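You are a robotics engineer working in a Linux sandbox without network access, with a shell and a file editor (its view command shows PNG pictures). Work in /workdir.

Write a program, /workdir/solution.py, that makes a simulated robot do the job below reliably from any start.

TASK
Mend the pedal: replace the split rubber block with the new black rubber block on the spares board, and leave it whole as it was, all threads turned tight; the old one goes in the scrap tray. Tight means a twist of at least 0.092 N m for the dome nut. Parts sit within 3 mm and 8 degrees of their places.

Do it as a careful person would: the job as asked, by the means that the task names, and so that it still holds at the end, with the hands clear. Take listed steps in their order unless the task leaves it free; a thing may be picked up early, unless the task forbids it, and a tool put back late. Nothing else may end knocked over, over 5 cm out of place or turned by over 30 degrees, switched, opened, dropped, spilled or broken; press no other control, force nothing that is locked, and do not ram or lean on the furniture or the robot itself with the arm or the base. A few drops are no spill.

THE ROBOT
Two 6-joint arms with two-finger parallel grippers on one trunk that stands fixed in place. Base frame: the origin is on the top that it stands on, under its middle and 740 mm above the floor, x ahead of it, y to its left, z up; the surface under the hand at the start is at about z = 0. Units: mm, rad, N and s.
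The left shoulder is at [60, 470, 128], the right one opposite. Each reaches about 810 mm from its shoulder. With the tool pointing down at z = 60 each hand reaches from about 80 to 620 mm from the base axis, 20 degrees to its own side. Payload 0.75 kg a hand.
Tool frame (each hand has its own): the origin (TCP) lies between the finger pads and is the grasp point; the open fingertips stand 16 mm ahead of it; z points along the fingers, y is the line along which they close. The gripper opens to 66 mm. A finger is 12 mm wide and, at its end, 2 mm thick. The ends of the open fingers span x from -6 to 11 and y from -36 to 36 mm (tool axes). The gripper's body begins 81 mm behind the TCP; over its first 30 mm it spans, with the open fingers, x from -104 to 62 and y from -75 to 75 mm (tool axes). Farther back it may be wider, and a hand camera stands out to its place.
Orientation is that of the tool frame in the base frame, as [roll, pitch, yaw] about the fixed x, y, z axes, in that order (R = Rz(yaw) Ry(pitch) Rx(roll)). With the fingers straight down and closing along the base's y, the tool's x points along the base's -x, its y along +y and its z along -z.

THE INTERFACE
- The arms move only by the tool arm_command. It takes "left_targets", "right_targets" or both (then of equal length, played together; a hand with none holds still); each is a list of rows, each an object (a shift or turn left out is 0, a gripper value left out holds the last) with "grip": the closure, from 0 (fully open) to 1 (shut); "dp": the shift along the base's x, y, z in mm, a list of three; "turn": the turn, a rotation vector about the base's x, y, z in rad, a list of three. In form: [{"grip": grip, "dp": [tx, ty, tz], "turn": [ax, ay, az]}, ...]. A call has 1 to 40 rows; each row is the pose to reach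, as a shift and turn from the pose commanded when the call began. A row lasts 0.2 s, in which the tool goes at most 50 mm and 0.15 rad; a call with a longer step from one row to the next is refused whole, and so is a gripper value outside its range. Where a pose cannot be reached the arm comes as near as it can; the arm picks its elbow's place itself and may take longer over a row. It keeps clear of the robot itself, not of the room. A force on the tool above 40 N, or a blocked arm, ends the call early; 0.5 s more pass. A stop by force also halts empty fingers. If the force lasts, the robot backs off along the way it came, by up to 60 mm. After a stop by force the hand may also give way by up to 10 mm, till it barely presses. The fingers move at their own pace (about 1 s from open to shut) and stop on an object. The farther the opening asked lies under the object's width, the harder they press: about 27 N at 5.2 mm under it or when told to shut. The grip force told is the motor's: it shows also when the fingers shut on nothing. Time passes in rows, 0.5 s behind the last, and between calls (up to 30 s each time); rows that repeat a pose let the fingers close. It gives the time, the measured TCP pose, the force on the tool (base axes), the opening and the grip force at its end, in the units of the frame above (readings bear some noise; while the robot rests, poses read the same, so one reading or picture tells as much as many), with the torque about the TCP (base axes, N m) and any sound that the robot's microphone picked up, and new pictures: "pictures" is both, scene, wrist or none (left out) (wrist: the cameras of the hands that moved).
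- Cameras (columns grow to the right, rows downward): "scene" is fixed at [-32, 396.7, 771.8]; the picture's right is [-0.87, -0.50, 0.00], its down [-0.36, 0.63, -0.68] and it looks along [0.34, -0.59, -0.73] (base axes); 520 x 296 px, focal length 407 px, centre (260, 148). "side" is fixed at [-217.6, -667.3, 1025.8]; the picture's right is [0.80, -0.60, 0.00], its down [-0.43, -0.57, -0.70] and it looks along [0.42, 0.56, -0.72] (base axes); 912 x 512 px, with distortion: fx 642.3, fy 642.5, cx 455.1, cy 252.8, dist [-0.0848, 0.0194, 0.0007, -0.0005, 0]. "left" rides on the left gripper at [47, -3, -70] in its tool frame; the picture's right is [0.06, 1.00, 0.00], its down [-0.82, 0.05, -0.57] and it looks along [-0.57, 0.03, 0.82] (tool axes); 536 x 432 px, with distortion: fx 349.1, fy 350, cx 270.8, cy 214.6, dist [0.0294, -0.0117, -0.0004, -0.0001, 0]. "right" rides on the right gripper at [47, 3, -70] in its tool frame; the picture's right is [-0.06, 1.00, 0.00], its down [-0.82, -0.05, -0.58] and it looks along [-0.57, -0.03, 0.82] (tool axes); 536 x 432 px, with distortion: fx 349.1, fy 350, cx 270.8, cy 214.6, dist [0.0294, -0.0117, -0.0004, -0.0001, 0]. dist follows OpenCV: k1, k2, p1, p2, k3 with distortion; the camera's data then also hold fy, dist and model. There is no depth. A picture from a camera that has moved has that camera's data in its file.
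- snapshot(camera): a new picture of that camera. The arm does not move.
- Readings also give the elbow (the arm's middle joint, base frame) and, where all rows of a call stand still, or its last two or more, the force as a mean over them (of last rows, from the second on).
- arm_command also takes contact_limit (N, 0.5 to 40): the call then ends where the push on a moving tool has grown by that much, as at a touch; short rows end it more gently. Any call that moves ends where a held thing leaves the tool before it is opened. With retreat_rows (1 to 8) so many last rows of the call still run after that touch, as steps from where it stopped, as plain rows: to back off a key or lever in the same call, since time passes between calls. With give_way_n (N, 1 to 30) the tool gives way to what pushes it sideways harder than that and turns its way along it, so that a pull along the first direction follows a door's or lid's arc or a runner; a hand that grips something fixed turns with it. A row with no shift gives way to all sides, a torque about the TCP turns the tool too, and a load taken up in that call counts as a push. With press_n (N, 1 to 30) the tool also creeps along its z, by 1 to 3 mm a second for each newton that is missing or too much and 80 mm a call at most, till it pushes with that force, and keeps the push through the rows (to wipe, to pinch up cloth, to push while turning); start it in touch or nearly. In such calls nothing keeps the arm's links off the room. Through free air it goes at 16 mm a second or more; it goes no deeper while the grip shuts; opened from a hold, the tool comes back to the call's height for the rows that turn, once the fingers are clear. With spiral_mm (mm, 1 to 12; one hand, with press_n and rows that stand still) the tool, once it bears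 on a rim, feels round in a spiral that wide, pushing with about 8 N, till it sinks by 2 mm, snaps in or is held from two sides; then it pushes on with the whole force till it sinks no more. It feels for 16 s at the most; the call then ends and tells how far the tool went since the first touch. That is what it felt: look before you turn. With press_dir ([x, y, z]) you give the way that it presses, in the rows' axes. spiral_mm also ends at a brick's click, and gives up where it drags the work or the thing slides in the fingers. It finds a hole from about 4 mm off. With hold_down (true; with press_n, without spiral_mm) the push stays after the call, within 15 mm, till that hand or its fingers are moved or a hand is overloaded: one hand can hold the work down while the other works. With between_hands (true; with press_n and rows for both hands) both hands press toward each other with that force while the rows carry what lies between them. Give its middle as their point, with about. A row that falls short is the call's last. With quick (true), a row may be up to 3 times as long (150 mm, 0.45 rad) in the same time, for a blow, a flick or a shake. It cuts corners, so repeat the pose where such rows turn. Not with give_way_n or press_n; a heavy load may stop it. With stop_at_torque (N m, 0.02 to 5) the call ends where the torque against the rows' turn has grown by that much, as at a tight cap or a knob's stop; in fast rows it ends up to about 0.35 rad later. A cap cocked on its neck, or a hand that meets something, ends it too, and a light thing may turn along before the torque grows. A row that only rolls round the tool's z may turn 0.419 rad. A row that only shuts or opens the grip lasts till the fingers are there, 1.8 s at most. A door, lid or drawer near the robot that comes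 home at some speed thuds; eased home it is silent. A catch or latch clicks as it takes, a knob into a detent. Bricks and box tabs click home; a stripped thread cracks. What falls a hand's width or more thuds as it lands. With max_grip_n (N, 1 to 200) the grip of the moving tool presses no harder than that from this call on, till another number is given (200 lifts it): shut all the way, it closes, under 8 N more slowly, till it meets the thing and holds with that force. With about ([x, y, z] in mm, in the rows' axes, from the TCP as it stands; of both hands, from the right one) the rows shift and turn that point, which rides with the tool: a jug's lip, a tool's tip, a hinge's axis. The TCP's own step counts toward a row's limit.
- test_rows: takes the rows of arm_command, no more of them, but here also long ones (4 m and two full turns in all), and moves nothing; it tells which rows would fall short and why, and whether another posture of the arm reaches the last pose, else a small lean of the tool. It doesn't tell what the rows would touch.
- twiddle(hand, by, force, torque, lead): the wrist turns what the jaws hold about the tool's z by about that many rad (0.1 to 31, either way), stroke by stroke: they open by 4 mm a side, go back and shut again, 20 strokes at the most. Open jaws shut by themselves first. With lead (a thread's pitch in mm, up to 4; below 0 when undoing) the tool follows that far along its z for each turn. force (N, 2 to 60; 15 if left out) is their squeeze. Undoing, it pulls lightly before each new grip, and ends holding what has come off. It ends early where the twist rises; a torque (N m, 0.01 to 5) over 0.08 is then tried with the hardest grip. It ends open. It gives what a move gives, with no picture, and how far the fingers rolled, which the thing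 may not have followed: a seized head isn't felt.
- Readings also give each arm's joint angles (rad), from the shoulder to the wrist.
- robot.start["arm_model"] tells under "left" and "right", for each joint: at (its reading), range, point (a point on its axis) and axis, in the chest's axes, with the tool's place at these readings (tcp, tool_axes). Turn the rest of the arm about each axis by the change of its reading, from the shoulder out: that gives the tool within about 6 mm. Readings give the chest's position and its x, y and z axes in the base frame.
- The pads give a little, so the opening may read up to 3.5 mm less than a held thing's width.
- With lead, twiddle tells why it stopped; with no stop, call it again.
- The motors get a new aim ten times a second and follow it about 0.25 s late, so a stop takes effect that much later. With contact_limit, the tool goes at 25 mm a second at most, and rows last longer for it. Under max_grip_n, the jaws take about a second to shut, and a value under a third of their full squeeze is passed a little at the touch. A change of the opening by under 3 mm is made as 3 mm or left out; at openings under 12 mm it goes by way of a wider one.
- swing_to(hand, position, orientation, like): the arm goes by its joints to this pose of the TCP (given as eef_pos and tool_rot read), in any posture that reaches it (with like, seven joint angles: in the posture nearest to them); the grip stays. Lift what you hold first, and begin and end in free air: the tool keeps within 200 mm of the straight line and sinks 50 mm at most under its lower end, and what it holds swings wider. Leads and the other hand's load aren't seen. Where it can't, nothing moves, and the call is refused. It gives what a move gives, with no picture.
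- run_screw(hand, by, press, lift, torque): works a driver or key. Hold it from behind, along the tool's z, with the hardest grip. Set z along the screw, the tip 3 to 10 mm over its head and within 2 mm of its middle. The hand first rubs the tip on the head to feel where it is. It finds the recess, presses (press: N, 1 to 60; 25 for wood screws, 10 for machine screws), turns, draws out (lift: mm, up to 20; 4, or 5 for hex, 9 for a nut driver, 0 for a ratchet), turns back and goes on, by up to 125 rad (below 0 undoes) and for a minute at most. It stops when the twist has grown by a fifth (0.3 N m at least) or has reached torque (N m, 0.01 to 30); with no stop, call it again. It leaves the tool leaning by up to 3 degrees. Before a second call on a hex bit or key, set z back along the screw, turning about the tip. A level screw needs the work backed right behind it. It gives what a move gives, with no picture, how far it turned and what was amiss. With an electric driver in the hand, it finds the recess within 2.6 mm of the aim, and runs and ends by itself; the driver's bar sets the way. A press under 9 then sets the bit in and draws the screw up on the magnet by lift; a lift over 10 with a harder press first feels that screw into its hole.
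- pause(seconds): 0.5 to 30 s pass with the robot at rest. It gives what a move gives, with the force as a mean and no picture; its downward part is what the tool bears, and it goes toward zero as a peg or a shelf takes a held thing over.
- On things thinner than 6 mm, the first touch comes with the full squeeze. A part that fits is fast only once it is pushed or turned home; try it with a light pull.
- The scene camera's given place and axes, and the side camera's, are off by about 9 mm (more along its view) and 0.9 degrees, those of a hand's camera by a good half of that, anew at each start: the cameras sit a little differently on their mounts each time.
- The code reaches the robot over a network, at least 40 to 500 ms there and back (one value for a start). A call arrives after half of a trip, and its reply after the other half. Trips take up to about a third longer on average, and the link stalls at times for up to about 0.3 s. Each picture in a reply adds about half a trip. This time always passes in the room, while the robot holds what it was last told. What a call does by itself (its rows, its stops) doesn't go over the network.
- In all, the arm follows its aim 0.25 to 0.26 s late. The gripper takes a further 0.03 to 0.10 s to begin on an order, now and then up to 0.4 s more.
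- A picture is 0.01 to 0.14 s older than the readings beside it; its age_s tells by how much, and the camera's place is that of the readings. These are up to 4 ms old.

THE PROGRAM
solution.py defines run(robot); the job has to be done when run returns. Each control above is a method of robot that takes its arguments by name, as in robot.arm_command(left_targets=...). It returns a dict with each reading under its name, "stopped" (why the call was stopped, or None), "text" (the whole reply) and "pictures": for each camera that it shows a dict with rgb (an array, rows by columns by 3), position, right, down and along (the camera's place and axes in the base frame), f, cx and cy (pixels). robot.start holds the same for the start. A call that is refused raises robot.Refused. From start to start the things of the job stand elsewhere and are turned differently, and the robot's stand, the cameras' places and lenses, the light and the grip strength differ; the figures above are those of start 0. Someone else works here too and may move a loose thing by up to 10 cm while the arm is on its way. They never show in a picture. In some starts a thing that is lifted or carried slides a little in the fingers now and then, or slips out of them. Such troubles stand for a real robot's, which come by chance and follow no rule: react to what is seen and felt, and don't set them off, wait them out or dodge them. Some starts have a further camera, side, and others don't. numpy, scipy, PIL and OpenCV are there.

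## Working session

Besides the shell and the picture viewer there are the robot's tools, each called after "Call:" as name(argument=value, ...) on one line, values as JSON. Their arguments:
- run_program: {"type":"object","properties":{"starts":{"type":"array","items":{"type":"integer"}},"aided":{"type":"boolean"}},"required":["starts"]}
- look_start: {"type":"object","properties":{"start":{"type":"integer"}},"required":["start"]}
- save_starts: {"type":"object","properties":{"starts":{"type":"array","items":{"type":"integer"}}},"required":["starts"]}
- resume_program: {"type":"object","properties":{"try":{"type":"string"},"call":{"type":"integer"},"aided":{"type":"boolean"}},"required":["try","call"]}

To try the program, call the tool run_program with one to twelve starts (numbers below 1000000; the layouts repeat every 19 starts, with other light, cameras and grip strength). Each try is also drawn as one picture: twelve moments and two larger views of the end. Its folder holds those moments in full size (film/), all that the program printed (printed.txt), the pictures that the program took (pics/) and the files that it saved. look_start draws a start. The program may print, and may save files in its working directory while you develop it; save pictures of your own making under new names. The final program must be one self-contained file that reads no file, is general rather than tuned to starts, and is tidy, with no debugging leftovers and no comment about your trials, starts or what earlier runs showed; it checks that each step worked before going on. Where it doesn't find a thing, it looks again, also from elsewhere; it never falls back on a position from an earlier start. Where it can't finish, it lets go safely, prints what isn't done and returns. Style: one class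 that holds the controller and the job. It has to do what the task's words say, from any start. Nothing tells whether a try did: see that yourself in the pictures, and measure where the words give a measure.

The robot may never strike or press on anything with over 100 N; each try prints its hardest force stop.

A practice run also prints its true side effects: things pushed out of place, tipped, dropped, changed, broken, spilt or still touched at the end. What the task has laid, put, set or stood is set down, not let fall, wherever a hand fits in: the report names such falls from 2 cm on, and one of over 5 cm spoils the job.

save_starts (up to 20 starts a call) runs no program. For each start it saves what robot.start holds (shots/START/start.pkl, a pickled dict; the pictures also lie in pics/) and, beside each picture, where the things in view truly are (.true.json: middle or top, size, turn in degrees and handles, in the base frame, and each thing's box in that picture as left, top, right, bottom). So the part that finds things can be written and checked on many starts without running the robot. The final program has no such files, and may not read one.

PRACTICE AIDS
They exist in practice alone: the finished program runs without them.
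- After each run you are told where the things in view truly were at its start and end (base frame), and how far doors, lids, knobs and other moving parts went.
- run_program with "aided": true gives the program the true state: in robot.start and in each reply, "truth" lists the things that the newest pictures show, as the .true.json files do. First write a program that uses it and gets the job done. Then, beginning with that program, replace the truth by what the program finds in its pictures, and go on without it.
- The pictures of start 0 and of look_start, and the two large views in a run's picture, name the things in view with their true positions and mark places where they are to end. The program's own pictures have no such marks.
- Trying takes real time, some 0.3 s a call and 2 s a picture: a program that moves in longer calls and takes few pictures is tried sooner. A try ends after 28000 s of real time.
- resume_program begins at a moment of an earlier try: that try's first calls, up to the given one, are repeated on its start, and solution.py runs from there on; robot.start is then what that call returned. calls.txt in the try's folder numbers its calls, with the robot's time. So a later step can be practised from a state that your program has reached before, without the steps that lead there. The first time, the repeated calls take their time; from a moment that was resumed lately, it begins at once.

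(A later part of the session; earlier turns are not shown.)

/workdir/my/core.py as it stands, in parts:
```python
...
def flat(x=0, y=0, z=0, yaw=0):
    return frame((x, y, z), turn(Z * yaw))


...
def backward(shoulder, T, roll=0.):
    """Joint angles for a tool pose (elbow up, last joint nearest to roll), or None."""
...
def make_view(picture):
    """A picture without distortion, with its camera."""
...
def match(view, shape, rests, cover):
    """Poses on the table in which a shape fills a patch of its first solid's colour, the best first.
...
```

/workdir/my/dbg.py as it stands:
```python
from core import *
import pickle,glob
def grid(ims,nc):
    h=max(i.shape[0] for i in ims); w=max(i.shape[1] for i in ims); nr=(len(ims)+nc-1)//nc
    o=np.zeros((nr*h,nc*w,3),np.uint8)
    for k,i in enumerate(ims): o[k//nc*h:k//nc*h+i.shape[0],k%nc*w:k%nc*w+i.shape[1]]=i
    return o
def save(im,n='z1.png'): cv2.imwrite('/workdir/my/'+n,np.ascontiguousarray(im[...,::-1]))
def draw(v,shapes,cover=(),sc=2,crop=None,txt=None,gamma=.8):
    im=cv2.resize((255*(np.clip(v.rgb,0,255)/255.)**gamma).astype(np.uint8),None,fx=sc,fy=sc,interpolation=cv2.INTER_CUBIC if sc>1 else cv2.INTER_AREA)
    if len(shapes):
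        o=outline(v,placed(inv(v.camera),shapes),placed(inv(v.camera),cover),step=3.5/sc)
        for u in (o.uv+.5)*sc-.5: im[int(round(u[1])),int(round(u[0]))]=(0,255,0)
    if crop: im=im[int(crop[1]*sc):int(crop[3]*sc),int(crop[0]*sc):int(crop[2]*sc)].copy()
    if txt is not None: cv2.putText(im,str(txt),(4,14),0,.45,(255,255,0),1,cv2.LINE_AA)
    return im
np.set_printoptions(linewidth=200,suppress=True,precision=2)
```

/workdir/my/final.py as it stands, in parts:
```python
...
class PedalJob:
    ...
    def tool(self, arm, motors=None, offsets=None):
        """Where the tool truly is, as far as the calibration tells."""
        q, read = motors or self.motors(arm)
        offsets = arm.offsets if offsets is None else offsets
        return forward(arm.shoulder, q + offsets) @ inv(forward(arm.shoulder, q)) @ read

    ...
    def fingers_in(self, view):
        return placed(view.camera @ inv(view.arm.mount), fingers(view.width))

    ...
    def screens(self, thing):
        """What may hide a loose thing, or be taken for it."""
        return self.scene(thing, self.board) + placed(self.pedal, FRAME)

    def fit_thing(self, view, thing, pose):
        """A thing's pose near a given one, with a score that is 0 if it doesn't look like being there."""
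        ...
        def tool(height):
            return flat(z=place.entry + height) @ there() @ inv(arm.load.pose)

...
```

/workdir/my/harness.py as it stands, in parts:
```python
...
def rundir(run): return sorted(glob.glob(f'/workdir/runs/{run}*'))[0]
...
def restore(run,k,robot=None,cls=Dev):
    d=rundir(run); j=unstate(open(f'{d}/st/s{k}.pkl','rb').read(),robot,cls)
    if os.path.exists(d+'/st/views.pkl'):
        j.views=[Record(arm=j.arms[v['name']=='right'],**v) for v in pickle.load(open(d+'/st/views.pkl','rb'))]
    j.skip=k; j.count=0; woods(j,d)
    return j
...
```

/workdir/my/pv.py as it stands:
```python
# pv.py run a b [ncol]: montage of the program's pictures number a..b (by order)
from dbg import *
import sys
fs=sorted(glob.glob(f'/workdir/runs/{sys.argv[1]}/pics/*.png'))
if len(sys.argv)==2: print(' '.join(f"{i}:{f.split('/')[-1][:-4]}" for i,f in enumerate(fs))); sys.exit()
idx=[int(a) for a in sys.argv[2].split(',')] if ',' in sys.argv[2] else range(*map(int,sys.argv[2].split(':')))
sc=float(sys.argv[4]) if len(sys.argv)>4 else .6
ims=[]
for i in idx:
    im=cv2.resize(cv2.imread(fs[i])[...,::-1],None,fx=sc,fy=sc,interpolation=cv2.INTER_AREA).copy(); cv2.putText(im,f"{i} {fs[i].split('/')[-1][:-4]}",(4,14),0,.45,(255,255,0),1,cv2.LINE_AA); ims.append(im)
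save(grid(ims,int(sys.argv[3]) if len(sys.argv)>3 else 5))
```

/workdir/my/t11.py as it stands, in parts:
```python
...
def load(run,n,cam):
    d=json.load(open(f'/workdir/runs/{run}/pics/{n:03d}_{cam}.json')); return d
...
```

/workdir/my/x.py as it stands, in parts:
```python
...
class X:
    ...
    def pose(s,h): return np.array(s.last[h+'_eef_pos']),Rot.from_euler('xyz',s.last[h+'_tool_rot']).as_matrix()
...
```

```bash
cd /workdir/my; cat ../runs/0[345]*/log.txt | grep "fit scrap tray" | awk '{print $4, $6}' | sort -n | awk '{a[NR]=$0} END {for(i=1;i<=14;i++) printf "%s; ",a[i]; print "n",NR,"median",a[int(NR/2)]}'; cat ../runs/0[345]*/log.txt | grep "fit scrap tray" | awk '{print $6}' | sort -n | head -12 | tr '\n' ' '; python pv.py 050_start4009 | tr ' ' '\n' | grep -n "237_\|323_\|416_"; sed -n '225,245p;318,330p' ../runs/050_start4009/calls.txt | tr '\n' ';'; python pv.py 050_start4009 42,43,44,45,46,47,48,52,53,54,55,56,57,58,59,60,61,62,63,64 5 .48
```

```text
0.02 0.22; 0.02 0.39; 0.02 0.39; 0.25 0.9; 0.28 0.95; 0.33 0.95; 0.33 0.95; 0.39 0.84; 0.39 0.84; 0.39 0.92; 0.4 0.95; 0.43 0.83; 0.43 0.85; 0.43 0.86; n 224 median 0.57 0.96
0.21 0.22 0.23 0.23 0.23 0.23 0.23 0.25 0.39 0.39 0.54 0.63 43:42:237_left
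62:61:323_left
89:88:416_left
225 459.6 s arm_command;226 460.4 s arm_command;227 460.6 s snapshot;228 462.1 s arm_command;229 465.9 s arm_command;230 473.0 s arm_command;231 473.9 s arm_command;232 474.1 s snapshot;233 475.9 s arm_command;234 476.8 s arm_command;235 477.0 s snapshot;236 478.6 s arm_command;237 479.9 s arm_command;238 481.6 s arm_command;239 481.8 s snapshot;240 483.1 s pause;241 484.1 s arm_command;242 485.0 s swing_to;243 486.4 s arm_command;244 490.4 s arm_command;245 491.3 s swing_to;318 619.0 s arm_command;319 619.2 s snapshot;320 622.2 s arm_command;321 622.3 s snapshot;322 627.5 s arm_command;323 627.6 s snapshot;324 633.4 s arm_command;325 633.5 s snapshot;326 634.8 s pause;327 635.7 s arm_command;328 636.5 s swing_to;329 637.4 s arm_command;330 641.1 s arm_command;
```

View /workdir/my/z1.png

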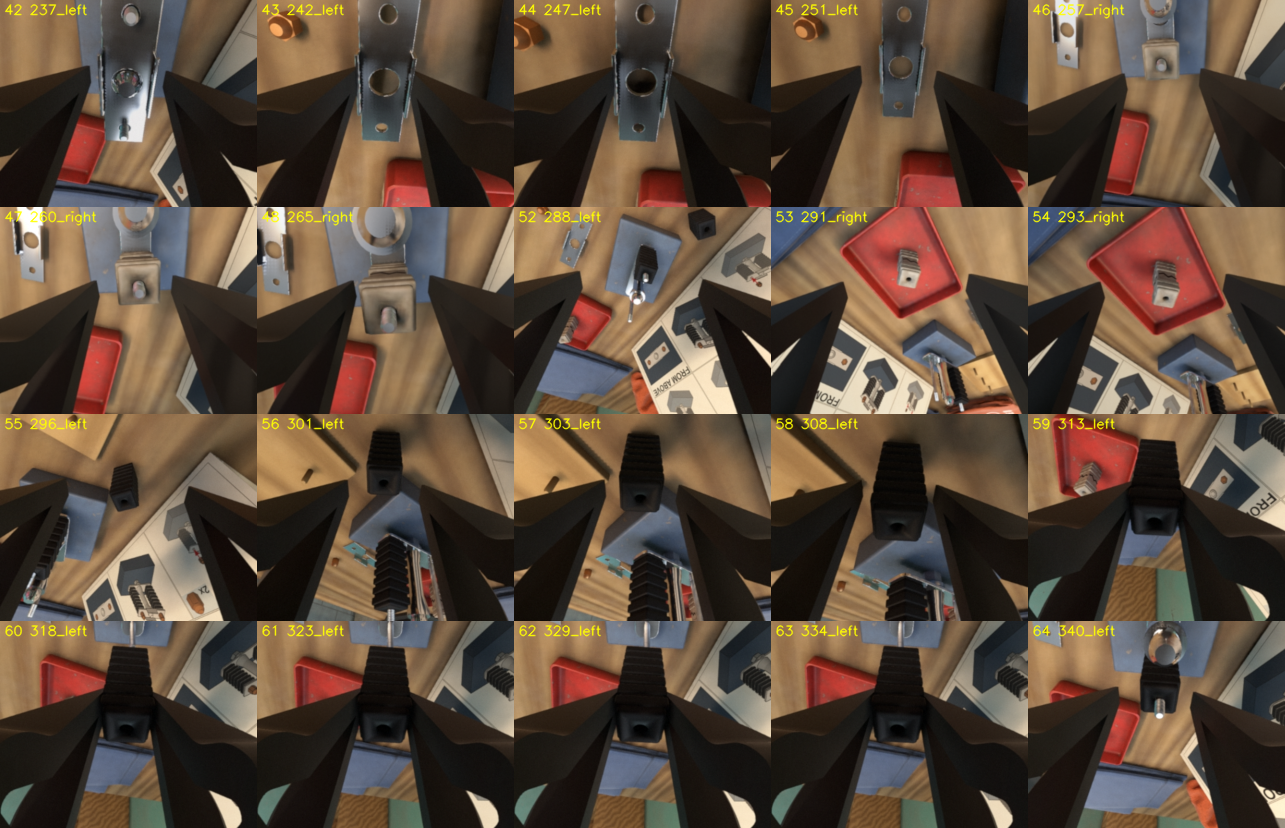

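```bash
cd /workdir/my; python pv.py 050_start4009 49,50,51,65,66,74,75,76,77,78,87,88,89,90,91 5 .48
```

```text
(no output)
```

View /workdir/my/z1.png

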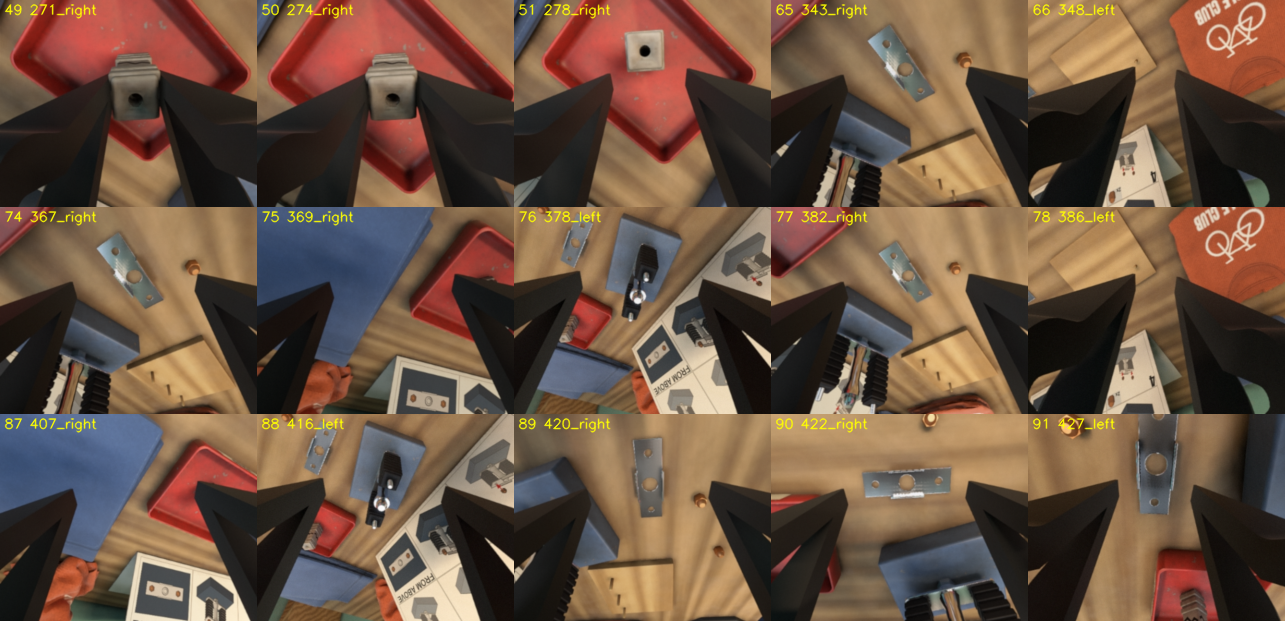

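```bash
cd /workdir/my; grep -n "^def \|^from\|^import" dbg.py; cat > t49.py <<'E'
from harness import *
import json,sys
def pic(j,run,name):
    d=json.load(open(f'{rundir(run)}/pics/{name}.json')); d['rgb']=cv2.imread(f'{rundir(run)}/pics/{name}.png')[...,::-1].copy()
    v=make_view(d); arm=j.arms[name.endswith('right')]; T=v.camera@inv(arm.stated_mount)
    v.arm,v.motors,v.width=arm,(backward(arm.shoulder,T),T),66; v.camera=j.tool(arm,v.motors)@arm.mount; return v
if __name__=='__main__':
    j=restore('051_start4009',8); j.tries=0; t=j.plate
    for name in ('343_right','367_right','382_right','420_right'):
        v=pic(j,'050_start4009',name); print(name)
        for m in match(v,t.shape,t.rests,j.fingers_in(v)+j.screens(t)):
            print(round(m.overlap,2),m.pose[:3,3].round()); j.fit_thing(v,t,m.pose)
    t=j.old; v=pic(j,'050_start4009','278_right'); v.width=40; print('block',t.pose[:3,3])
    for d in [(0,0),(-6,-8),(-3,-4),(5,5)]: j.fit_thing(v,t,flat(*d)@t.pose)
E
python t49.py 2>&1 | cut -c1-150
```

```text
1:from core import *
2:import pickle,glob
3:def grid(ims,nc):
8:def save(im,n='z1.png'): cv2.imwrite('/workdir/my/'+n,np.ascontiguousarray(im[...,::-1]))
9:def draw(v,shapes,cover=(),sc=2,crop=None,txt=None,gamma=.8):
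343_right
0.83 [220. -25.   0.]
    fit end plate 0.43 209 0.86 [-0.53  1.68 -0.7  -0.01 -0.14  0.35] 1.0
0.78 [219. -28.  11.]
    fit end plate 0.29 247 0.81 [-1.24  2.55  1.04  0.03 -0.09 -0.37] -1.0
367_right
0.82 [219. -25.   0.]
    fit end plate 0.43 207 0.86 [-0.46  1.86 -0.78 -0.04 -0.12  0.25] 1.0
0.77 [219. -28.  11.]
    fit end plate 0.3 244 0.81 [-1.2   2.65  0.94  0.03 -0.1  -0.49] -1.0
382_right
0.83 [219. -24.   0.]
    fit end plate 0.4 167 0.87 [-0.42  1.15 -0.59 -0.11 -0.05  0.3 ] 1.0
0.79 [219. -27.  11.]
    fit end plate 0.33 196 0.82 [-1.38  2.02  0.29  0.03 -0.06 -0.47] -1.0
420_right
0.84 [220. -25.   0.]
    fit end plate 0.43 166 0.87 [-0.65  1.17 -0.83  0.03  0.02 -0.21] 1.0
0.8 [220. -27.  11.]
    fit end plate 0.35 196 0.85 [-0.52  2.26 -1.5  -0.01  0.    0.37] -1.0
0.53 [340. -55.  11.]
    fit end plate 0.03 68 0.71 [4.4  0.62 0.03 0.   0.   1.66] -1.0
0.52 [344. -54.   0.]
    fit end plate 0.03 61 0.7 [ 4.79  0.24  0.03 -0.    0.    0.71] 1.0
block [ 280.53 -191.23   37.61]
    fit split block 0.22 78 0.55 [ 2.69 -0.63  0.41 -0.    0.   -0.45] 1.0
    fit split block 0.61 81 0.93 [ 1.33  0.58  0.53  0.    0.   -0.32] 1.0
    fit split block 0.61 81 0.93 [-1.67 -3.41  0.53  0.    0.   -0.32] 1.0
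    fit split block 0.17 77 0.39 [ 1.04 -2.46  0.32 -0.    0.   -0.04] 1.0
```

```bash
cd /workdir/my; cat > t50.py <<'E'
import glob,re
for f in sorted(glob.glob('/workdir/runs/0[2-5]*/log.txt')):
    L=open(f).read().split('\n'); i=0
    for i,l in enumerate(L):
        if 'snapshot' in l:
            blk=[]
            for m in L[i+1:]:
                if not m.startswith('    '): break
                blk.append(m)
            fits=[(float(m.split()[3]),float(m.split()[5])) for m in blk if m.startswith('    fit end plate') and len(m.split())>5 and not m.split()[5].startswith('[')]
            ms=[m.split()[1] for m in blk if m.startswith('    match')]
            if fits and ms:
                b=max(fits); print(f.split('/')[-2][:3]+f.split('start')[-1][:-8]+l.split()[0],b,max(ms),end=' | ')
E
python t50.py; echo; sed -n '168,190p' ../runs/050_start4010/calls.txt | tr '\n' ';';  python pv.py 050_start4010 | tr ' ' '\n' | sed -n 33,52p | tr '\n' ' '; python pv.py 050_start4010 36:46 5 .48
```

```text
02827#342 (0.16, 0.72) 0.66 | 02827#364 (0.13, 0.73) 0.66 | 02827#401 (0.69, 0.65) 0.75 | 03127#317 (0.63, 0.85) 0.81 | 0318#327 (0.61, 0.9) 0.87 | 0328#282 (0.58, 0.86) 0.83 | 03512#232 (0.59, 0.75) 0.81 | 03512#303 (0.66, 0.95) 0.78 | 03512#315 (0.74, 0.9) 0.66 | 03512#327 (0.65, 0.9) 0.68 | 03512#351 (0.68, 0.85) 0.78 | 03512#369 (0.73, 0.91) 0.84 | 03512#381 (0.71, 0.91) 0.61 | 03512#393 (0.59, 0.91) 0.83 | 03512#417 (0.62, 0.88) 0.6 | 03616#210 (0.61, 0.83) 0.79 | 03616#293 (0.57, 0.87) 0.81 | 03717#241 (0.66, 0.93) 0.74 | 03717#354 (0.7, 0.97) 0.73 | 03717#366 (0.71, 0.89) 0.7 | 03717#378 (0.77, 0.9) 0.7 | 03717#390 (0.69, 0.99) 0.78 | 03717#402 (0.67, 1.0) 0.7 | 03717#414 (0.65, 0.91) 0.87 | 03717#426 (0.75, 0.9) 0.7 | 03820#321 (0.57, 0.86) 0.82 | 039200#212 (0.37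, 0.68) 0.54 | 039200#235 (0.64, 0.73) 0.7 | 039200#326 (0.68, 0.9) 0.81 | 039200#338 (0.7, 0.9) 0.83 | 039200#350 (0.72, 0.9) 0.9 | 039200#362 (0.68, 0.9) 0.82 | 039200#374 (0.64, 0.83) 0.8 | 039200#386 (0.67, 0.85) 0.82 | 039206#290 (0.6, 0.93) 0.89 | 040200#225 (0.68, 0.78) 0.75 | 040200#343 (0.49, 0.8) 0.77 | 040200#373 (0.75, 0.9) 0.86 | 040203#210 (0.64, 0.84) 0.8 | 040203#328 (0.61, 0.89) 0.85 | 040203#355 (0.65, 0.9) 0.85 | 040206#290 (0.6, 0.9) 0.85 | 040206#391 (0.61, 0.87) 0.78 | 040210#237 (0.56, 0.81) 0.76 | 040211#221 (0.55, 0.85) 0.82 | 040211#378 (0.49, 0.88) 0.82 | 040212#219 (0.56, 0.83) 0.81 | 042200#331 (0.74, 0.95) 0.88 | 042200#347 (0.71, 0.91) 0.86 | 042200#361 (0.69, 0.9) 0.87 | 047305#271 (0.66, 0.71) 0.66 | 0514009#290 (0.43, 0.86) 0.81 | 
168 386.6 s arm_command;169 390.3 s arm_command;170 391.2 s arm_command;171 394.9 s arm_command;172 397.2 s arm_command;173 402.0 s arm_command;174 402.9 s arm_command;175 403.0 s snapshot;176 404.9 s arm_command;177 405.8 s arm_command;178 406.7 s arm_command;179 407.6 s arm_command;180 407.8 s snapshot;181 409.7 s arm_command;182 410.6 s arm_command;183 411.8 s pause;184 412.9 s arm_command;185 419.3 s arm_command;186 420.2 s swing_to;187 421.3 s arm_command;188 422.2 s swing_to;189 428.7 s arm_command;190 428.9 s snapshot;32:141_right 33:146_right 34:150_right 35:156_left 36:159_left 37:210_left 38:215_left 39:226_left 40:228_left 41:231_left 42:236_left 43:239_left 44:243_left 45:250_left 46:255_left 47:259_left 48:263_right 49:268_right 50:271_right 51:276_right 
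```

View /workdir/my/z1.png

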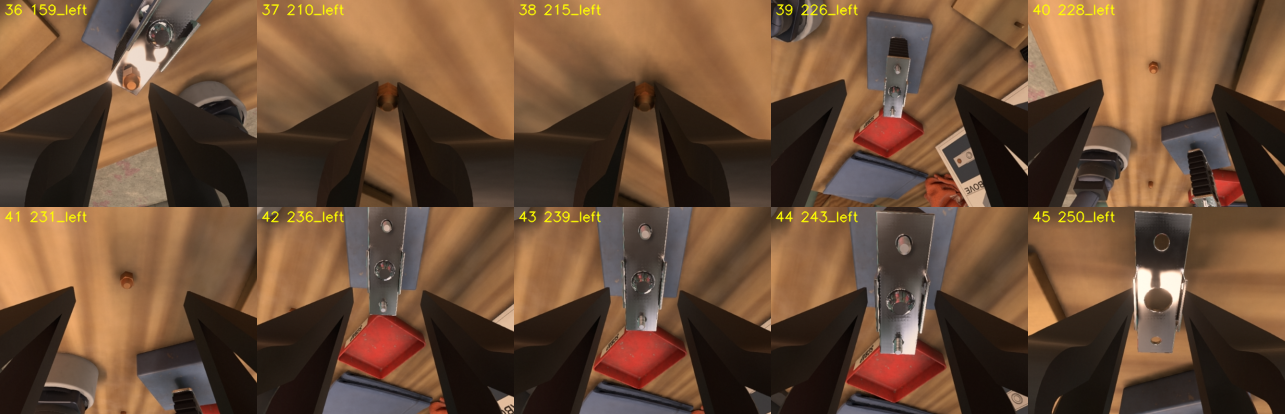

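```bash
cd /workdir; cat > solution.py <<'E'
def run(robot):
    s=robot.start
    print({k:v for k,v in s.items() if k.startswith('left') or k=='stopped'})
    o=robot.snapshot(camera='left')
    print([(u['name'],u['centre'],u.get('tilt')) for u in o['truth'] if u['name']=='dome nut'])
    o=robot.pause(seconds=1); print(o['left_wrist_force'],o['left_eef_pos'])
E
grep -n "STEP 4" -A140 runs/051_start4010/log.txt | awk '/STEP 5/{exit} {print}' | tail -22 | cut -c1-200; python - <<'E'
import json
for n in ('210_left','215_left'):
    d=json.load(open(f'/workdir/runs/050_start4010/pics/{n}.json')); print(d['position'],d['along'])
E
```

```text
308-    fit second dome nut 0.59 80 0.8 [-1.23 -0.16  0.29  0.05  0.02 13.62] 1.0
309-    fit second dome nut 0.39 58 0.75 [ 0.5   0.01 -0.3   0.    0.07 -1.24] -1.0
310-    fit second dome nut 0.33 66 0.75 [ 0.42 -0.55 -0.43  0.02  0.02 -5.84] -1.0
311-    fit second dome nut 0.41 66 0.75 [ 0.55 -0.01 -0.38  0.03  0.04 12.46] -1.0
312-    fit second dome nut 0.24 76 0.66 [ 0.13 -0.41 -0.13 -0.02  0.01  4.54] -0.0
313-    fit second dome nut 0.24 75 0.64 [ 1.4   0.37 -0.11 -0.01 -0.    5.14] 0.0
314-    fit second dome nut 0.28 75 0.64 [ 0.28  1.53 -0.04 -0.01 -0.01 -0.48] 0.0
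315-    fit second dome nut 0.26 73 0.62 [-1.59  2.22 -0.16 -0.01 -0.02  0.43] 0.0
316-    fit second dome nut 0.24 71 0.65 [-1.47  2.03  0.13  0.    0.01  1.76] 0.0
317-    fit second dome nut 0.29 65 0.66 [-2.63  1.32  0.05 -0.    0.01 -3.4 ] -0.0
318-    fit second dome nut 0.26 75 0.65 [-2.83  0.31 -0.13 -0.01 -0.01  2.37] -0.0
319-    fit second dome nut 0.31 75 0.68 [-2.28  0.43 -0.15 -0.   -0.02  3.91] -0.0
320-    fit second dome nut 0.31 75 0.68 [-2.88 -0.91 -0.12  0.   -0.01 -8.59] -0.0
321-    fit second dome nut 0.22 76 0.68 [-2.24 -0.53 -0.19  0.02 -0.02  0.48] -0.0
322-    fit second dome nut 0.25 76 0.68 [-2.49  0.19 -0.07 -0.01  0.01  5.78] 0.0
323-    fit second dome nut 0.31 76 0.68 [-2.58 -0.63 -0.01 -0.01 -0.02  1.61] -0.0
324-    fit second dome nut 0.27 75 0.65 [-3.66 -0.56 -0.14  0.01 -0.01  5.28] -0.0
325-    fit second dome nut 0.25 75 0.68 [-2.35 -1.13  0.41  0.02  0.01  3.67] -0.0
326-    fit second dome nut 0.27 61 0.68 [-1.06 -1.98  0.24 -0.01  0.   -5.17] 0.0
327-    fit second dome nut 0.24 72 0.64 [-1.35 -2.68 -0.    0.    0.01  0.47] -0.0
328-    fit second dome nut 0.27 75 0.63 [ 0.13 -2.72 -0.1   0.02  0.01  6.66] -0.0
329-    fit second dome nut 0.25 76 0.65 [ 0.43 -1.36 -0.38  0.    0.01  2.21] -0.0
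[66.1, 147.6, 107.9] [0.366, 0.4392, -0.8204]
[66.1, 147.2, 92.5] [0.373, 0.4398, -0.8169]
```

Call:
resume_program(try="050_start4010", call=181, aided=true)

```text
start 4010: the program ran to its end; ended at 412 s after 2 calls; force stops 0; side effects: pd nut0 is still touched; picture: runs/052_start4010/film.png
truly, at the start (base frame, mm): pedal holder middle [182.0, 14.0, 67.0], turned -64.0 degrees; black rubber block middle [167.0, 45.0, 88.0], turned -64.0 degrees; black rubber block middle [385.0, 148.0, 33.0], turned -15.0 degrees; pedal end plate middle [182.0, 14.0, 126.0], turned -64.0 degrees; dome nut middle [167.0, 45.0, 132.0], turned -64.0 degrees; dome nut middle [197.0, -16.0, 132.0], turned -64.0 degrees; split rubber block middle [197.0, -16.0, 88.0], turned -64.0 degrees; scrap tray top [273.0, -174.0, 4.0], turned -100.0 degrees; scrap tray middle [273.0, -174.0, 15.0], turned -100.0 degrees; spares board middle [277.0, 221.0, 16.0], turned -85.0 degrees; pedal leaflet middle [534.0, 38.0, 133.0], turned -93.0 degrees
truly, at the end (base frame, mm): pedal holder middle [182.0, 15.0, 67.0], turned -64.0 degrees; black rubber block middle [167.0, 45.0, 88.0], turned -64.0 degrees; black rubber block middle [385.0, 148.0, 33.0], turned -15.0 degrees; pedal end plate middle [182.0, 15.0, 127.0], turned -64.0 degrees; dome nut middle [93.0, 177.0, 8.0], turned 134.0 degrees; dome nut middle [93.0, -179.0, 8.0], turned -136.0 degrees; split rubber block middle [197.0, -16.0, 88.0], turned -64.0 degrees; scrap tray top [273.0, -174.0, 4.0], turned -100.0 degrees; spares board middle [277.0, 221.0, 16.0], turned -85.0 degrees; folded blue shorts middle [361.0, -460.0, 24.0], turned -89.0 degrees; folded blue shorts middle [367.0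, -454.0, 8.0], turned -91.0 degrees; scrap tray middle [273.0, -174.0, 15.0], turned -100.0 degrees; folded orange t-shirt middle [359.0, 457.0, 31.0], turned -89.0 degrees; folded orange t-shirt middle [368.0, 462.0, 10.0], turned -91.0 degrees; orange t-shirt middle [634.0, -355.0, 35.0], its own corners (two of the hem, then the upper outer ends) [[553.0, -350.0, 2.0], [629.0, -332.0, 1.0], [650.0, -453.0, 1.0], [573.0, -282.0, 3.0]], the middle of its top edge [726.0, -407.0, 2.0], 17% lying open
{'stopped': None, 'left_eef_pos': [96.2, 183.4, 15.3], 'left_tool_rot': [3.119, -0.016, -2.365], 'left_wrist_force': [-1.7, 6.1, 20.1], 'left_wrist_torque': [0.19, 0.06, 0.0], 'left_width': 11.4, 'left_gripper_force': 23.9, 'left_joint angles': [1.428, 0.054, 0.0, 2.29, 0.037, 0.806, 2.176], 'left_elbow': [70.9, 395.1, 423.8], "left joints allow a turn about the tool's z of": [5.236, -0.873]}
[('dome nut', [93.0, 177.0, 8.0], 0), ('dome nut', [93.0, -179.0, 8.0], 0)]
[-1.2, 4.5, 20.4] [96.2, 183.2, 14.9]
```

```bash
cd /workdir; cp my/old/final_049.py solution.py
```

```text
(no output)
```

```bash
cd /workdir; cmp solution.py my/final.py && cmp solution.py my/old/final_049.py && echo same; wc -l solution.py; sed -n 1,330p solution.py
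```

```text
same
1697 solution.py
"""Mends the pedal: swaps its split rubber block for the new one and does up both dome nuts.

The hands' cameras find everything. Shapes of the parts are fitted to the pictures' edges, and pictures of the
fingers and of the pedal from several sides tell the errors of each arm and camera. Each step checks its result;
after a mishap the hands lift clear, the things are looked for anew and the step is tried again.
"""
import itertools
from types import SimpleNamespace as Record

import cv2
import numpy as np
from numpy.linalg import inv, norm
from scipy.ndimage import gaussian_filter1d
from scipy.optimize import least_squares
from scipy.spatial import ConvexHull
from scipy.spatial.transform import Rotation

# ---------------------------------------------------------------- poses (4 x 4; mm, rad)

X, Y, Z = np.eye(3)
PI = np.pi


def turn(vector):
    return cv2.Rodrigues(np.asarray(vector, float))[0]


def rotvec(R):
    return Rotation.from_matrix(R).as_rotvec()


def frame(p=(0, 0, 0), R=np.eye(3)):
    T = np.eye(4)
    T[:3, :3], T[:3, 3] = R, p
    return T


def flat(x=0, y=0, z=0, yaw=0):
    return frame((x, y, z), turn(Z * yaw))


def spun(axis, angle):
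    return frame(R=turn(axis * angle))


def carry(T, points):
    return np.asarray(points, float) @ T[:3, :3].T + T[:3, 3]


def twist(x):
    return frame(x[:3], turn(x[3:]))


def untwist(T):
    return np.r_[T[:3, 3], rotvec(T[:3, :3])]


def gap(A, B):
    """Shift and turn, in base axes, that take pose B to pose A."""
    return np.r_[A[:3, 3] - B[:3, 3], rotvec(A[:3, :3] @ B[:3, :3].T)]


def yaw_of(T):
    return np.arctan2(T[1, 0], T[0, 0])


def wrap(angle, period=2 * PI):
    return (angle + period / 2) % period - period / 2


def facing(T, like):
    """A pose, or the one turned half round on the spot, whichever is more like another."""
    return T if like is None or T[:3, 0] @ like[:3, 0] >= 0 else frame(T[:3, 3], turn(Z * PI) @ T[:3, :3])


def between(A, B, share):
    step = gap(B, A) * share
    return frame(A[:3, 3] + step[:3], turn(step[3:]) @ A[:3, :3])


def pointing_down(p, yaw=0., lean=0.):
    """A tool pose with the fingers down, turned by yaw and leant about the closing line."""
    return frame(p, turn(Z * yaw) @ np.diag([-1., 1, -1]) @ turn(Y * lean))


# ---------------------------------------------------------------- the arm

SHOULDER = np.array([60., 470, 128])
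MIRROR = {'left': np.array([-1, 1, 1, -1, 1, -1.]), 'right': np.ones(6)}
UPPER_ARM, FOREARM, HAND, LONGEST = np.array([59.7, 0, 300]), 300., 199.7, 594.
LOWEST = np.array([-2.9, -1.7, .36, -2.9, .25, -2.95])
HIGHEST = np.array([2.9, 1.17, 3., 2.9, 2.12, 2.95])
DEAD_BAND = np.array([.003, .016, .006, .003, .004, .004])


def forward(shoulder, q):
    T = frame(shoulder)
    shifts = (0 * Z, 0 * Z, UPPER_ARM, FOREARM * Z, 0 * Z, 0 * Z)
    for axis, shift, angle in zip((Z, Y, Y, Z, Y, Z), shifts, q):
        T = T @ frame(shift, turn(axis * angle))
    return T @ frame(HAND * Z)


def backward(shoulder, T, roll=0.):
    """Joint angles for a tool pose (elbow up, last joint nearest to roll), or None."""
    wrist = T[:3, 3] - HAND * T[:3, 2] - shoulder
    upper, span = norm(UPPER_ARM), norm(wrist)
    bend = (span ** 2 - upper ** 2 - FOREARM ** 2) / (2 * upper * FOREARM)
    if abs(bend) >= 1:
        return None
    bend, crank = np.arccos(bend), np.arctan2(UPPER_ARM[0], UPPER_ARM[2])
    waist = np.arctan2(wrist[1], wrist[0])
    lift = (np.arctan2(norm(wrist[:2]), wrist[2]) - crank
            - np.arctan2(FOREARM * np.sin(bend), upper + FOREARM * np.cos(bend)))
    R = (turn(Z * waist) @ turn(Y * (lift + bend + crank))).T @ T[:3, :3]
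    return np.array([waist, lift, bend + crank, np.arctan2(R[1, 2], R[0, 2]),
                     np.arccos(np.clip(R[2, 2], -1, 1)),
                     roll + wrap(np.arctan2(R[2, 1], -R[2, 0]) - roll)])


def reach_for(shoulder, T, roll=0., most=1.2):
    """Joint angles for a tool pose; at arm's length the tool leans as much as it has to."""
    out = T[:3, 3] - shoulder
    axis = np.cross(out, Z) / norm(out[:2])
    for lean in np.arange(0, most + .001, .004):
        R = turn(axis * lean) @ T[:3, :3]
        if norm(out - HAND * R[:, 2]) < LONGEST:
            return backward(shoulder, frame(T[:3, 3], R), roll)
    return None


# ---------------------------------------------------------------- shapes: lists of convex solids

def solid(points, tone='any', creases=True, cut=None):
    """The hull of the points. Its tone says how its outline stands out in a picture.

    cut: a height at which it is only cut off, and has no edges.
    """
    points = np.asarray(points, float)
    hull = ConvexHull(points)
    planes = hull.equations
    edges = [(np.delete(corners, k), (planes[i], planes[j]))
             for i, (corners, beside) in enumerate(zip(hull.simplices, hull.neighbors))
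             for k, j in enumerate(beside) if j > i and planes[i, :3] @ planes[j, :3] < .9999]
    edges = [edge for edge in edges if (points[edge[0], 2] != cut).any()]
    ends, faces = (np.array(column) for column in zip(*edges))
    sharp = ((faces[:, 0, :3] * faces[:, 1, :3]).sum(1) < .9) & creases
    return Record(points=points, ends=ends, faces=faces, sharp=sharp, tone=tone,
                  planes=np.unique(planes.round(5), axis=0))


def placed(T, shape):
    back = inv(T)
    return [Record(points=carry(T, s.points), ends=s.ends, faces=s.faces @ back, sharp=s.sharp,
                   tone=s.tone, planes=s.planes @ back) for s in shape]


def apart(shape, other):
    """A lower bound of the distance between two shapes."""
    def beyond(a, b):
        return (b.points @ a.planes[:, :3].T + a.planes[:, 3]).min(0).max()
    return min((max(beyond(a, b), beyond(b, a)) for a in shape for b in other), default=np.inf)


def box(length, width, z0, z1, x=0., y=0.):
    return [(x + a * length / 2, y + b * width / 2, z)
            for a in (-1, 1) for b in (-1, 1) for z in (z0, z1)]


def lathe(rings, sides=16):
    angles = (np.arange(sides) + .5) * 2 * PI / sides
    return [(r * np.cos(a), r * np.sin(a), z) for r, z in rings for a in angles]


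TIP = 16.2
FINGER = np.array([(8.47, -.05, TIP), (8.47, 1.52, TIP), (-1.51, -.05, TIP), (-1.51, 1.52, TIP),
                   (14.49, 2.98, -14), (14.49, 14.94, -14), (-12.38, 2.98, -14), (-12.38, 14.94, -14)])
FINGER_END = [[solid(FINGER * (1, side, 1), 'dark', False, -14)] for side in (-1, 1)]
FINGER_WHOLE = [[solid(np.vstack([FINGER[:4], FINGER[:4] + 2.2 * (FINGER[4:] - FINGER[:4])])
                       * (1, side, 1))] for side in (-1, 1)]
FINGER_BASE = [[solid(box(56, 22, -70, -42, y=18 * side))] for side in (-1, 1)]
GRIPPER = [solid(points) for points in (box(44, 150, -95, -70, x=4), box(64, 28, -92, -67, x=31),
                                        box(128, 60, -138, -95, x=-50), box(84, 84, -240, -130))]


def fingers(width, halves=FINGER_WHOLE):
    return placed(flat(y=-width / 2), halves[0]) + placed(flat(y=width / 2), halves[1])


def hand_body(width):
    return GRIPPER + fingers(width, FINGER_BASE)


POLE = [solid(lathe([(56, 0), (56, 85)], 8)), solid(lathe([(32, 85), (32, 900)], 8))]
ARM_FEET = [solid(lathe([(75, 0), (75, 250)], 8) + SHOULDER * (1, side, 0)) for side in (-1, 1)]
TABLE = [solid(box(3000, 3000, -300, 0))]

# The pedal's frame stands on the table under its middle, with x along the row of rods.
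RODS, BLOCK_SEAT, PLATE_SEAT, NUT_SEAT, NUT_FREE, ROD_TOP = 34., 88., 121., 124., 130.2, 134.
FAR_EDGE = 520.
HOLDER = [solid(box(128.8, 98.8, 0, 35), 'blue')]
FRAME = [solid(box(100, 32, 35, ROD_TOP))]
SPINDLE = [solid(lathe([(7.6, 124.4), (3.9, 134)]))]
ROD_PAIR = [solid(lathe([(3, 55), (3, ROD_TOP - .8), (2.3, ROD_TOP)]) + X * x, cut=55) for x in (RODS, -RODS)]
BLOCK, SPLIT_BLOCK = ([solid(box(24, 24, -29.5, 29.5) + box(20, 20, -33, 33), tone, False)]
                      for tone in ('dark', 'grey'))
PLATE = [solid(points, 'grey') for points in (box(93.4, 26.4, 0, 3.4), box(35.7, 1.4, 0, 10.7, y=-13.8),
                                              box(35.7, 1.4, 0, 10.7, y=13.8))]
NUT = placed(spun(Z, PI / 6), [solid(lathe([(6.95, 0), (6.95, 10.5)], 6), 'copper'),
                               solid(lathe([(5.6, 10.5), (3.05, 15.5)]), 'copper', False),
                               solid(lathe([(3.2, -.1), (3.1, .5)]), 'dark', False, .5)])
TRAY = [solid(box(150, 120, 0, 30), 'red')]
TRAY_WALLS = [solid(points) for side in (-1, 1)
              for points in (box(6, 120, 0, 30, x=72 * side), box(150, 6, 0, 30, y=57 * side))]
BOARD = [solid(box(180, 140, 0, 12))]
LEAFLET, LEAFLET_WITH_MARGIN = ([solid(box(193, width, 0, 1, x=96.5) + box(2, width, 264, 265, x=96.5))]
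                                for width in (420, 460))


# ---------------------------------------------------------------- fitting shapes to pictures

def make_view(picture):
    """A picture without distortion, with its camera."""
    rgb, f = picture['rgb'], picture['f']
    K = np.array([[f, 0, picture['cx']], [0, f, picture['cy']], [0, 0, 1]])
    if 'dist' in picture:
        lens = K.copy()
        lens[1, 1] = picture['fy']
        maps = cv2.initUndistortRectifyMap(lens, np.asarray(picture['dist'], float), None, K,
                                           rgb.shape[1::-1], cv2.CV_32FC1)
        rgb = cv2.remap(rgb, *maps, cv2.INTER_CUBIC, borderMode=cv2.BORDER_REPLICATE)
    axes = np.array([picture['right'], picture['down'], picture['along']]).T
    return Record(rgb=rgb, f=f, centre=K[:2, 2] - .5, size=np.array(rgb.shape[1::-1]),
                  camera=frame(picture['position'], Rotation.from_matrix(axes).as_matrix()))


def pixels(view, P):
    return P[..., :2] / np.maximum(P[..., 2:], 1e-3) * view.f + view.centre


def hidden(P, shape, margin=0.):
    """Which points (camera frame) lie behind a solid of the shape."""
    behind = np.zeros(len(P), bool)
    for s in shape:
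        slope = P @ s.planes[:, :3].T
        slope[np.abs(slope) < 1e-9] = 1e-9
        t = (margin - .03 - s.planes[:, 3]) / slope
        behind |= np.where(slope < 0, t, 0).max(1) < np.minimum(np.where(slope > 0, t, 1).min(1), 1)
    return behind


def outline(view, shape, cover=(), step=4.):
    """Points along the visible edges of a shape (camera frame), with their outward normals."""
    rows = []
    for k, s in enumerate(shape):
        front = s.faces[:, :, 3] > 0
        rim = front[:, 0] != front[:, 1]
        A, B = s.points[s.ends[:, 0]], s.points[s.ends[:, 1]]
        use = (rim | (front.all(1) & s.sharp)) & (A[:, 2] > 8) & (B[:, 2] > 8)
        A, B, rim = A[use], B[use], rim[use]
        along = pixels(view, B) - pixels(view, A)
        length = norm(along, axis=1) + 1e-9
        count = np.clip(np.round(length / step), 1, 200).astype(int)
        edge = np.repeat(np.arange(len(count)), count)
        t = (np.arange(count.sum()) - np.repeat(np.cumsum(count) - count, count) + .5) / count[edge]
        P = A[edge] + t[:, None] * (B - A)[edge]
        N = (along[:, ::-1] * (1, -1) / length[:, None])[edge]
        N *= np.sign((N * (pixels(view, P) - pixels(view, s.points.mean(0)))).sum(1))[:, None]
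        rows.append(np.c_[P, N, (length / count / step)[edge], rim[edge], np.full(len(edge), k)])
    rows = np.vstack(rows)
    uv = pixels(view, rows[:, :3])
    rows = rows[((uv > 3) & (uv < view.size - 4)).all(1)]
    rows = rows[~hidden(rows[:, :3], shape) & ~hidden(rows[:, :3], cover, .8)]
    tone = np.where(rows[:, 6] > 0, np.array([s.tone for s in shape])[rows[:, 7].astype(int)], 'any')
    return Record(P=rows[:, :3], uv=pixels(view, rows[:, :3]), N=rows[:, 3:5], weight=rows[:, 5], tone=tone)


def edges_across(view, line, reach):
    """Offsets and strengths (0 to 1) of the picture's edges across each point of an outline."""
    step = max(.5, reach / 20)
    offsets = np.arange(-reach, reach + step / 2, step)
    profile, rgb = 0, view.rgb.astype(np.float32)
    for aside in (-1.5, 0, 1.5):
        at = (line.uv + aside * line.N[:, ::-1] * (1, -1))[:, None] + offsets[:, None] * line.N[:, None]
        profile = profile + cv2.remap(rgb, at.astype(np.float32), None, cv2.INTER_LINEAR,
                                      borderMode=cv2.BORDER_REPLICATE) / 3
    blur = max(.7 / step, .8)
    slope = gaussian_filter1d(profile, blur, axis=1, order=1, mode='nearest') * blur * 2.5
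    level = gaussian_filter1d(profile, 3 * blur, axis=1, mode='nearest')
    copper = np.maximum(slope / (level + 12) @ (-1, 0, 1), 0)
    slope /= level.mean(2, keepdims=True) + 30
    r = norm(slope, axis=2) / 1.7
    r[line.tone == 'copper'] = copper[line.tone == 'copper']
    for tone, colour in (('blue', (1, 0, -1)), ('dark', (1 / 3, 1 / 3, 1 / 3))):
        r[line.tone == tone] = np.maximum(slope[line.tone == tone] @ colour, 0)
    before, r, after = r[:, :-2], r[:, 1:-1], r[:, 2:]
    fine = np.clip(.5 * (before - after) / np.minimum(before - 2 * r + after, -1e-9), -1, 1)
    return offsets[1:-1] + fine * step, ((r >= before) & (r > after)) * r ** 2 / (r ** 2 + .12 ** 2)


def fit(view, shape, pose, spread, cover=(), reaches=(10, 6, 3, 3), expected=None):
    """Moves a shape from pose till its edges lie on those of the picture.

    spread: how far (3 shifts, 3 turns, in the shape's own axes) it may be from the expected pose.
    """
    to_camera = inv(view.camera)
    T, T0 = to_camera @ pose, to_camera @ (pose if expected is None else expected)
    cover = placed(to_camera, cover)
    prior = np.diag(1 / np.asarray(spread, float) ** 2)
    for reach in reaches:
        line = outline(view, placed(T, shape), cover)
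        if len(line.P) < 6:
            return Record(pose=pose, score=0., length=0., info=np.zeros((6, 6)))
        offsets, strength = edges_across(view, line, reach + 2)
        M = carry(inv(T), line.P)
        for sigma in np.geomspace(reach * .6, max(reach * .2, .6), 6):
            P = carry(T, M)
            off = offsets - ((pixels(view, P) - line.uv) * line.N).sum(1)[:, None]
            pull = strength * np.exp(-.5 * (off / sigma) ** 2)
            total = pull.sum(1)
            weight = line.weight * total / (total + .3) / (2 * sigma) ** 2
            G = np.c_[line.N, -(line.N * P[:, :2]).sum(1) / P[:, 2]] * (view.f / P[:, 2:]) @ T[:3, :3]
            J = np.c_[G, np.cross(M, G)]
            info = J.T @ (J * weight[:, None])
            drive = J.T @ (weight * (pull * off).sum(1) / (total + 1e-9)) - prior @ untwist(inv(T0) @ T)
            T = T @ twist(np.linalg.solve(info + prior, drive))
    hits = (strength * np.exp(-.5 * off ** 2)).max(1)
    return Record(pose=view.camera @ T, score=hits @ line.weight / line.weight.sum(),
                  length=line.weight.sum(), info=info)
```

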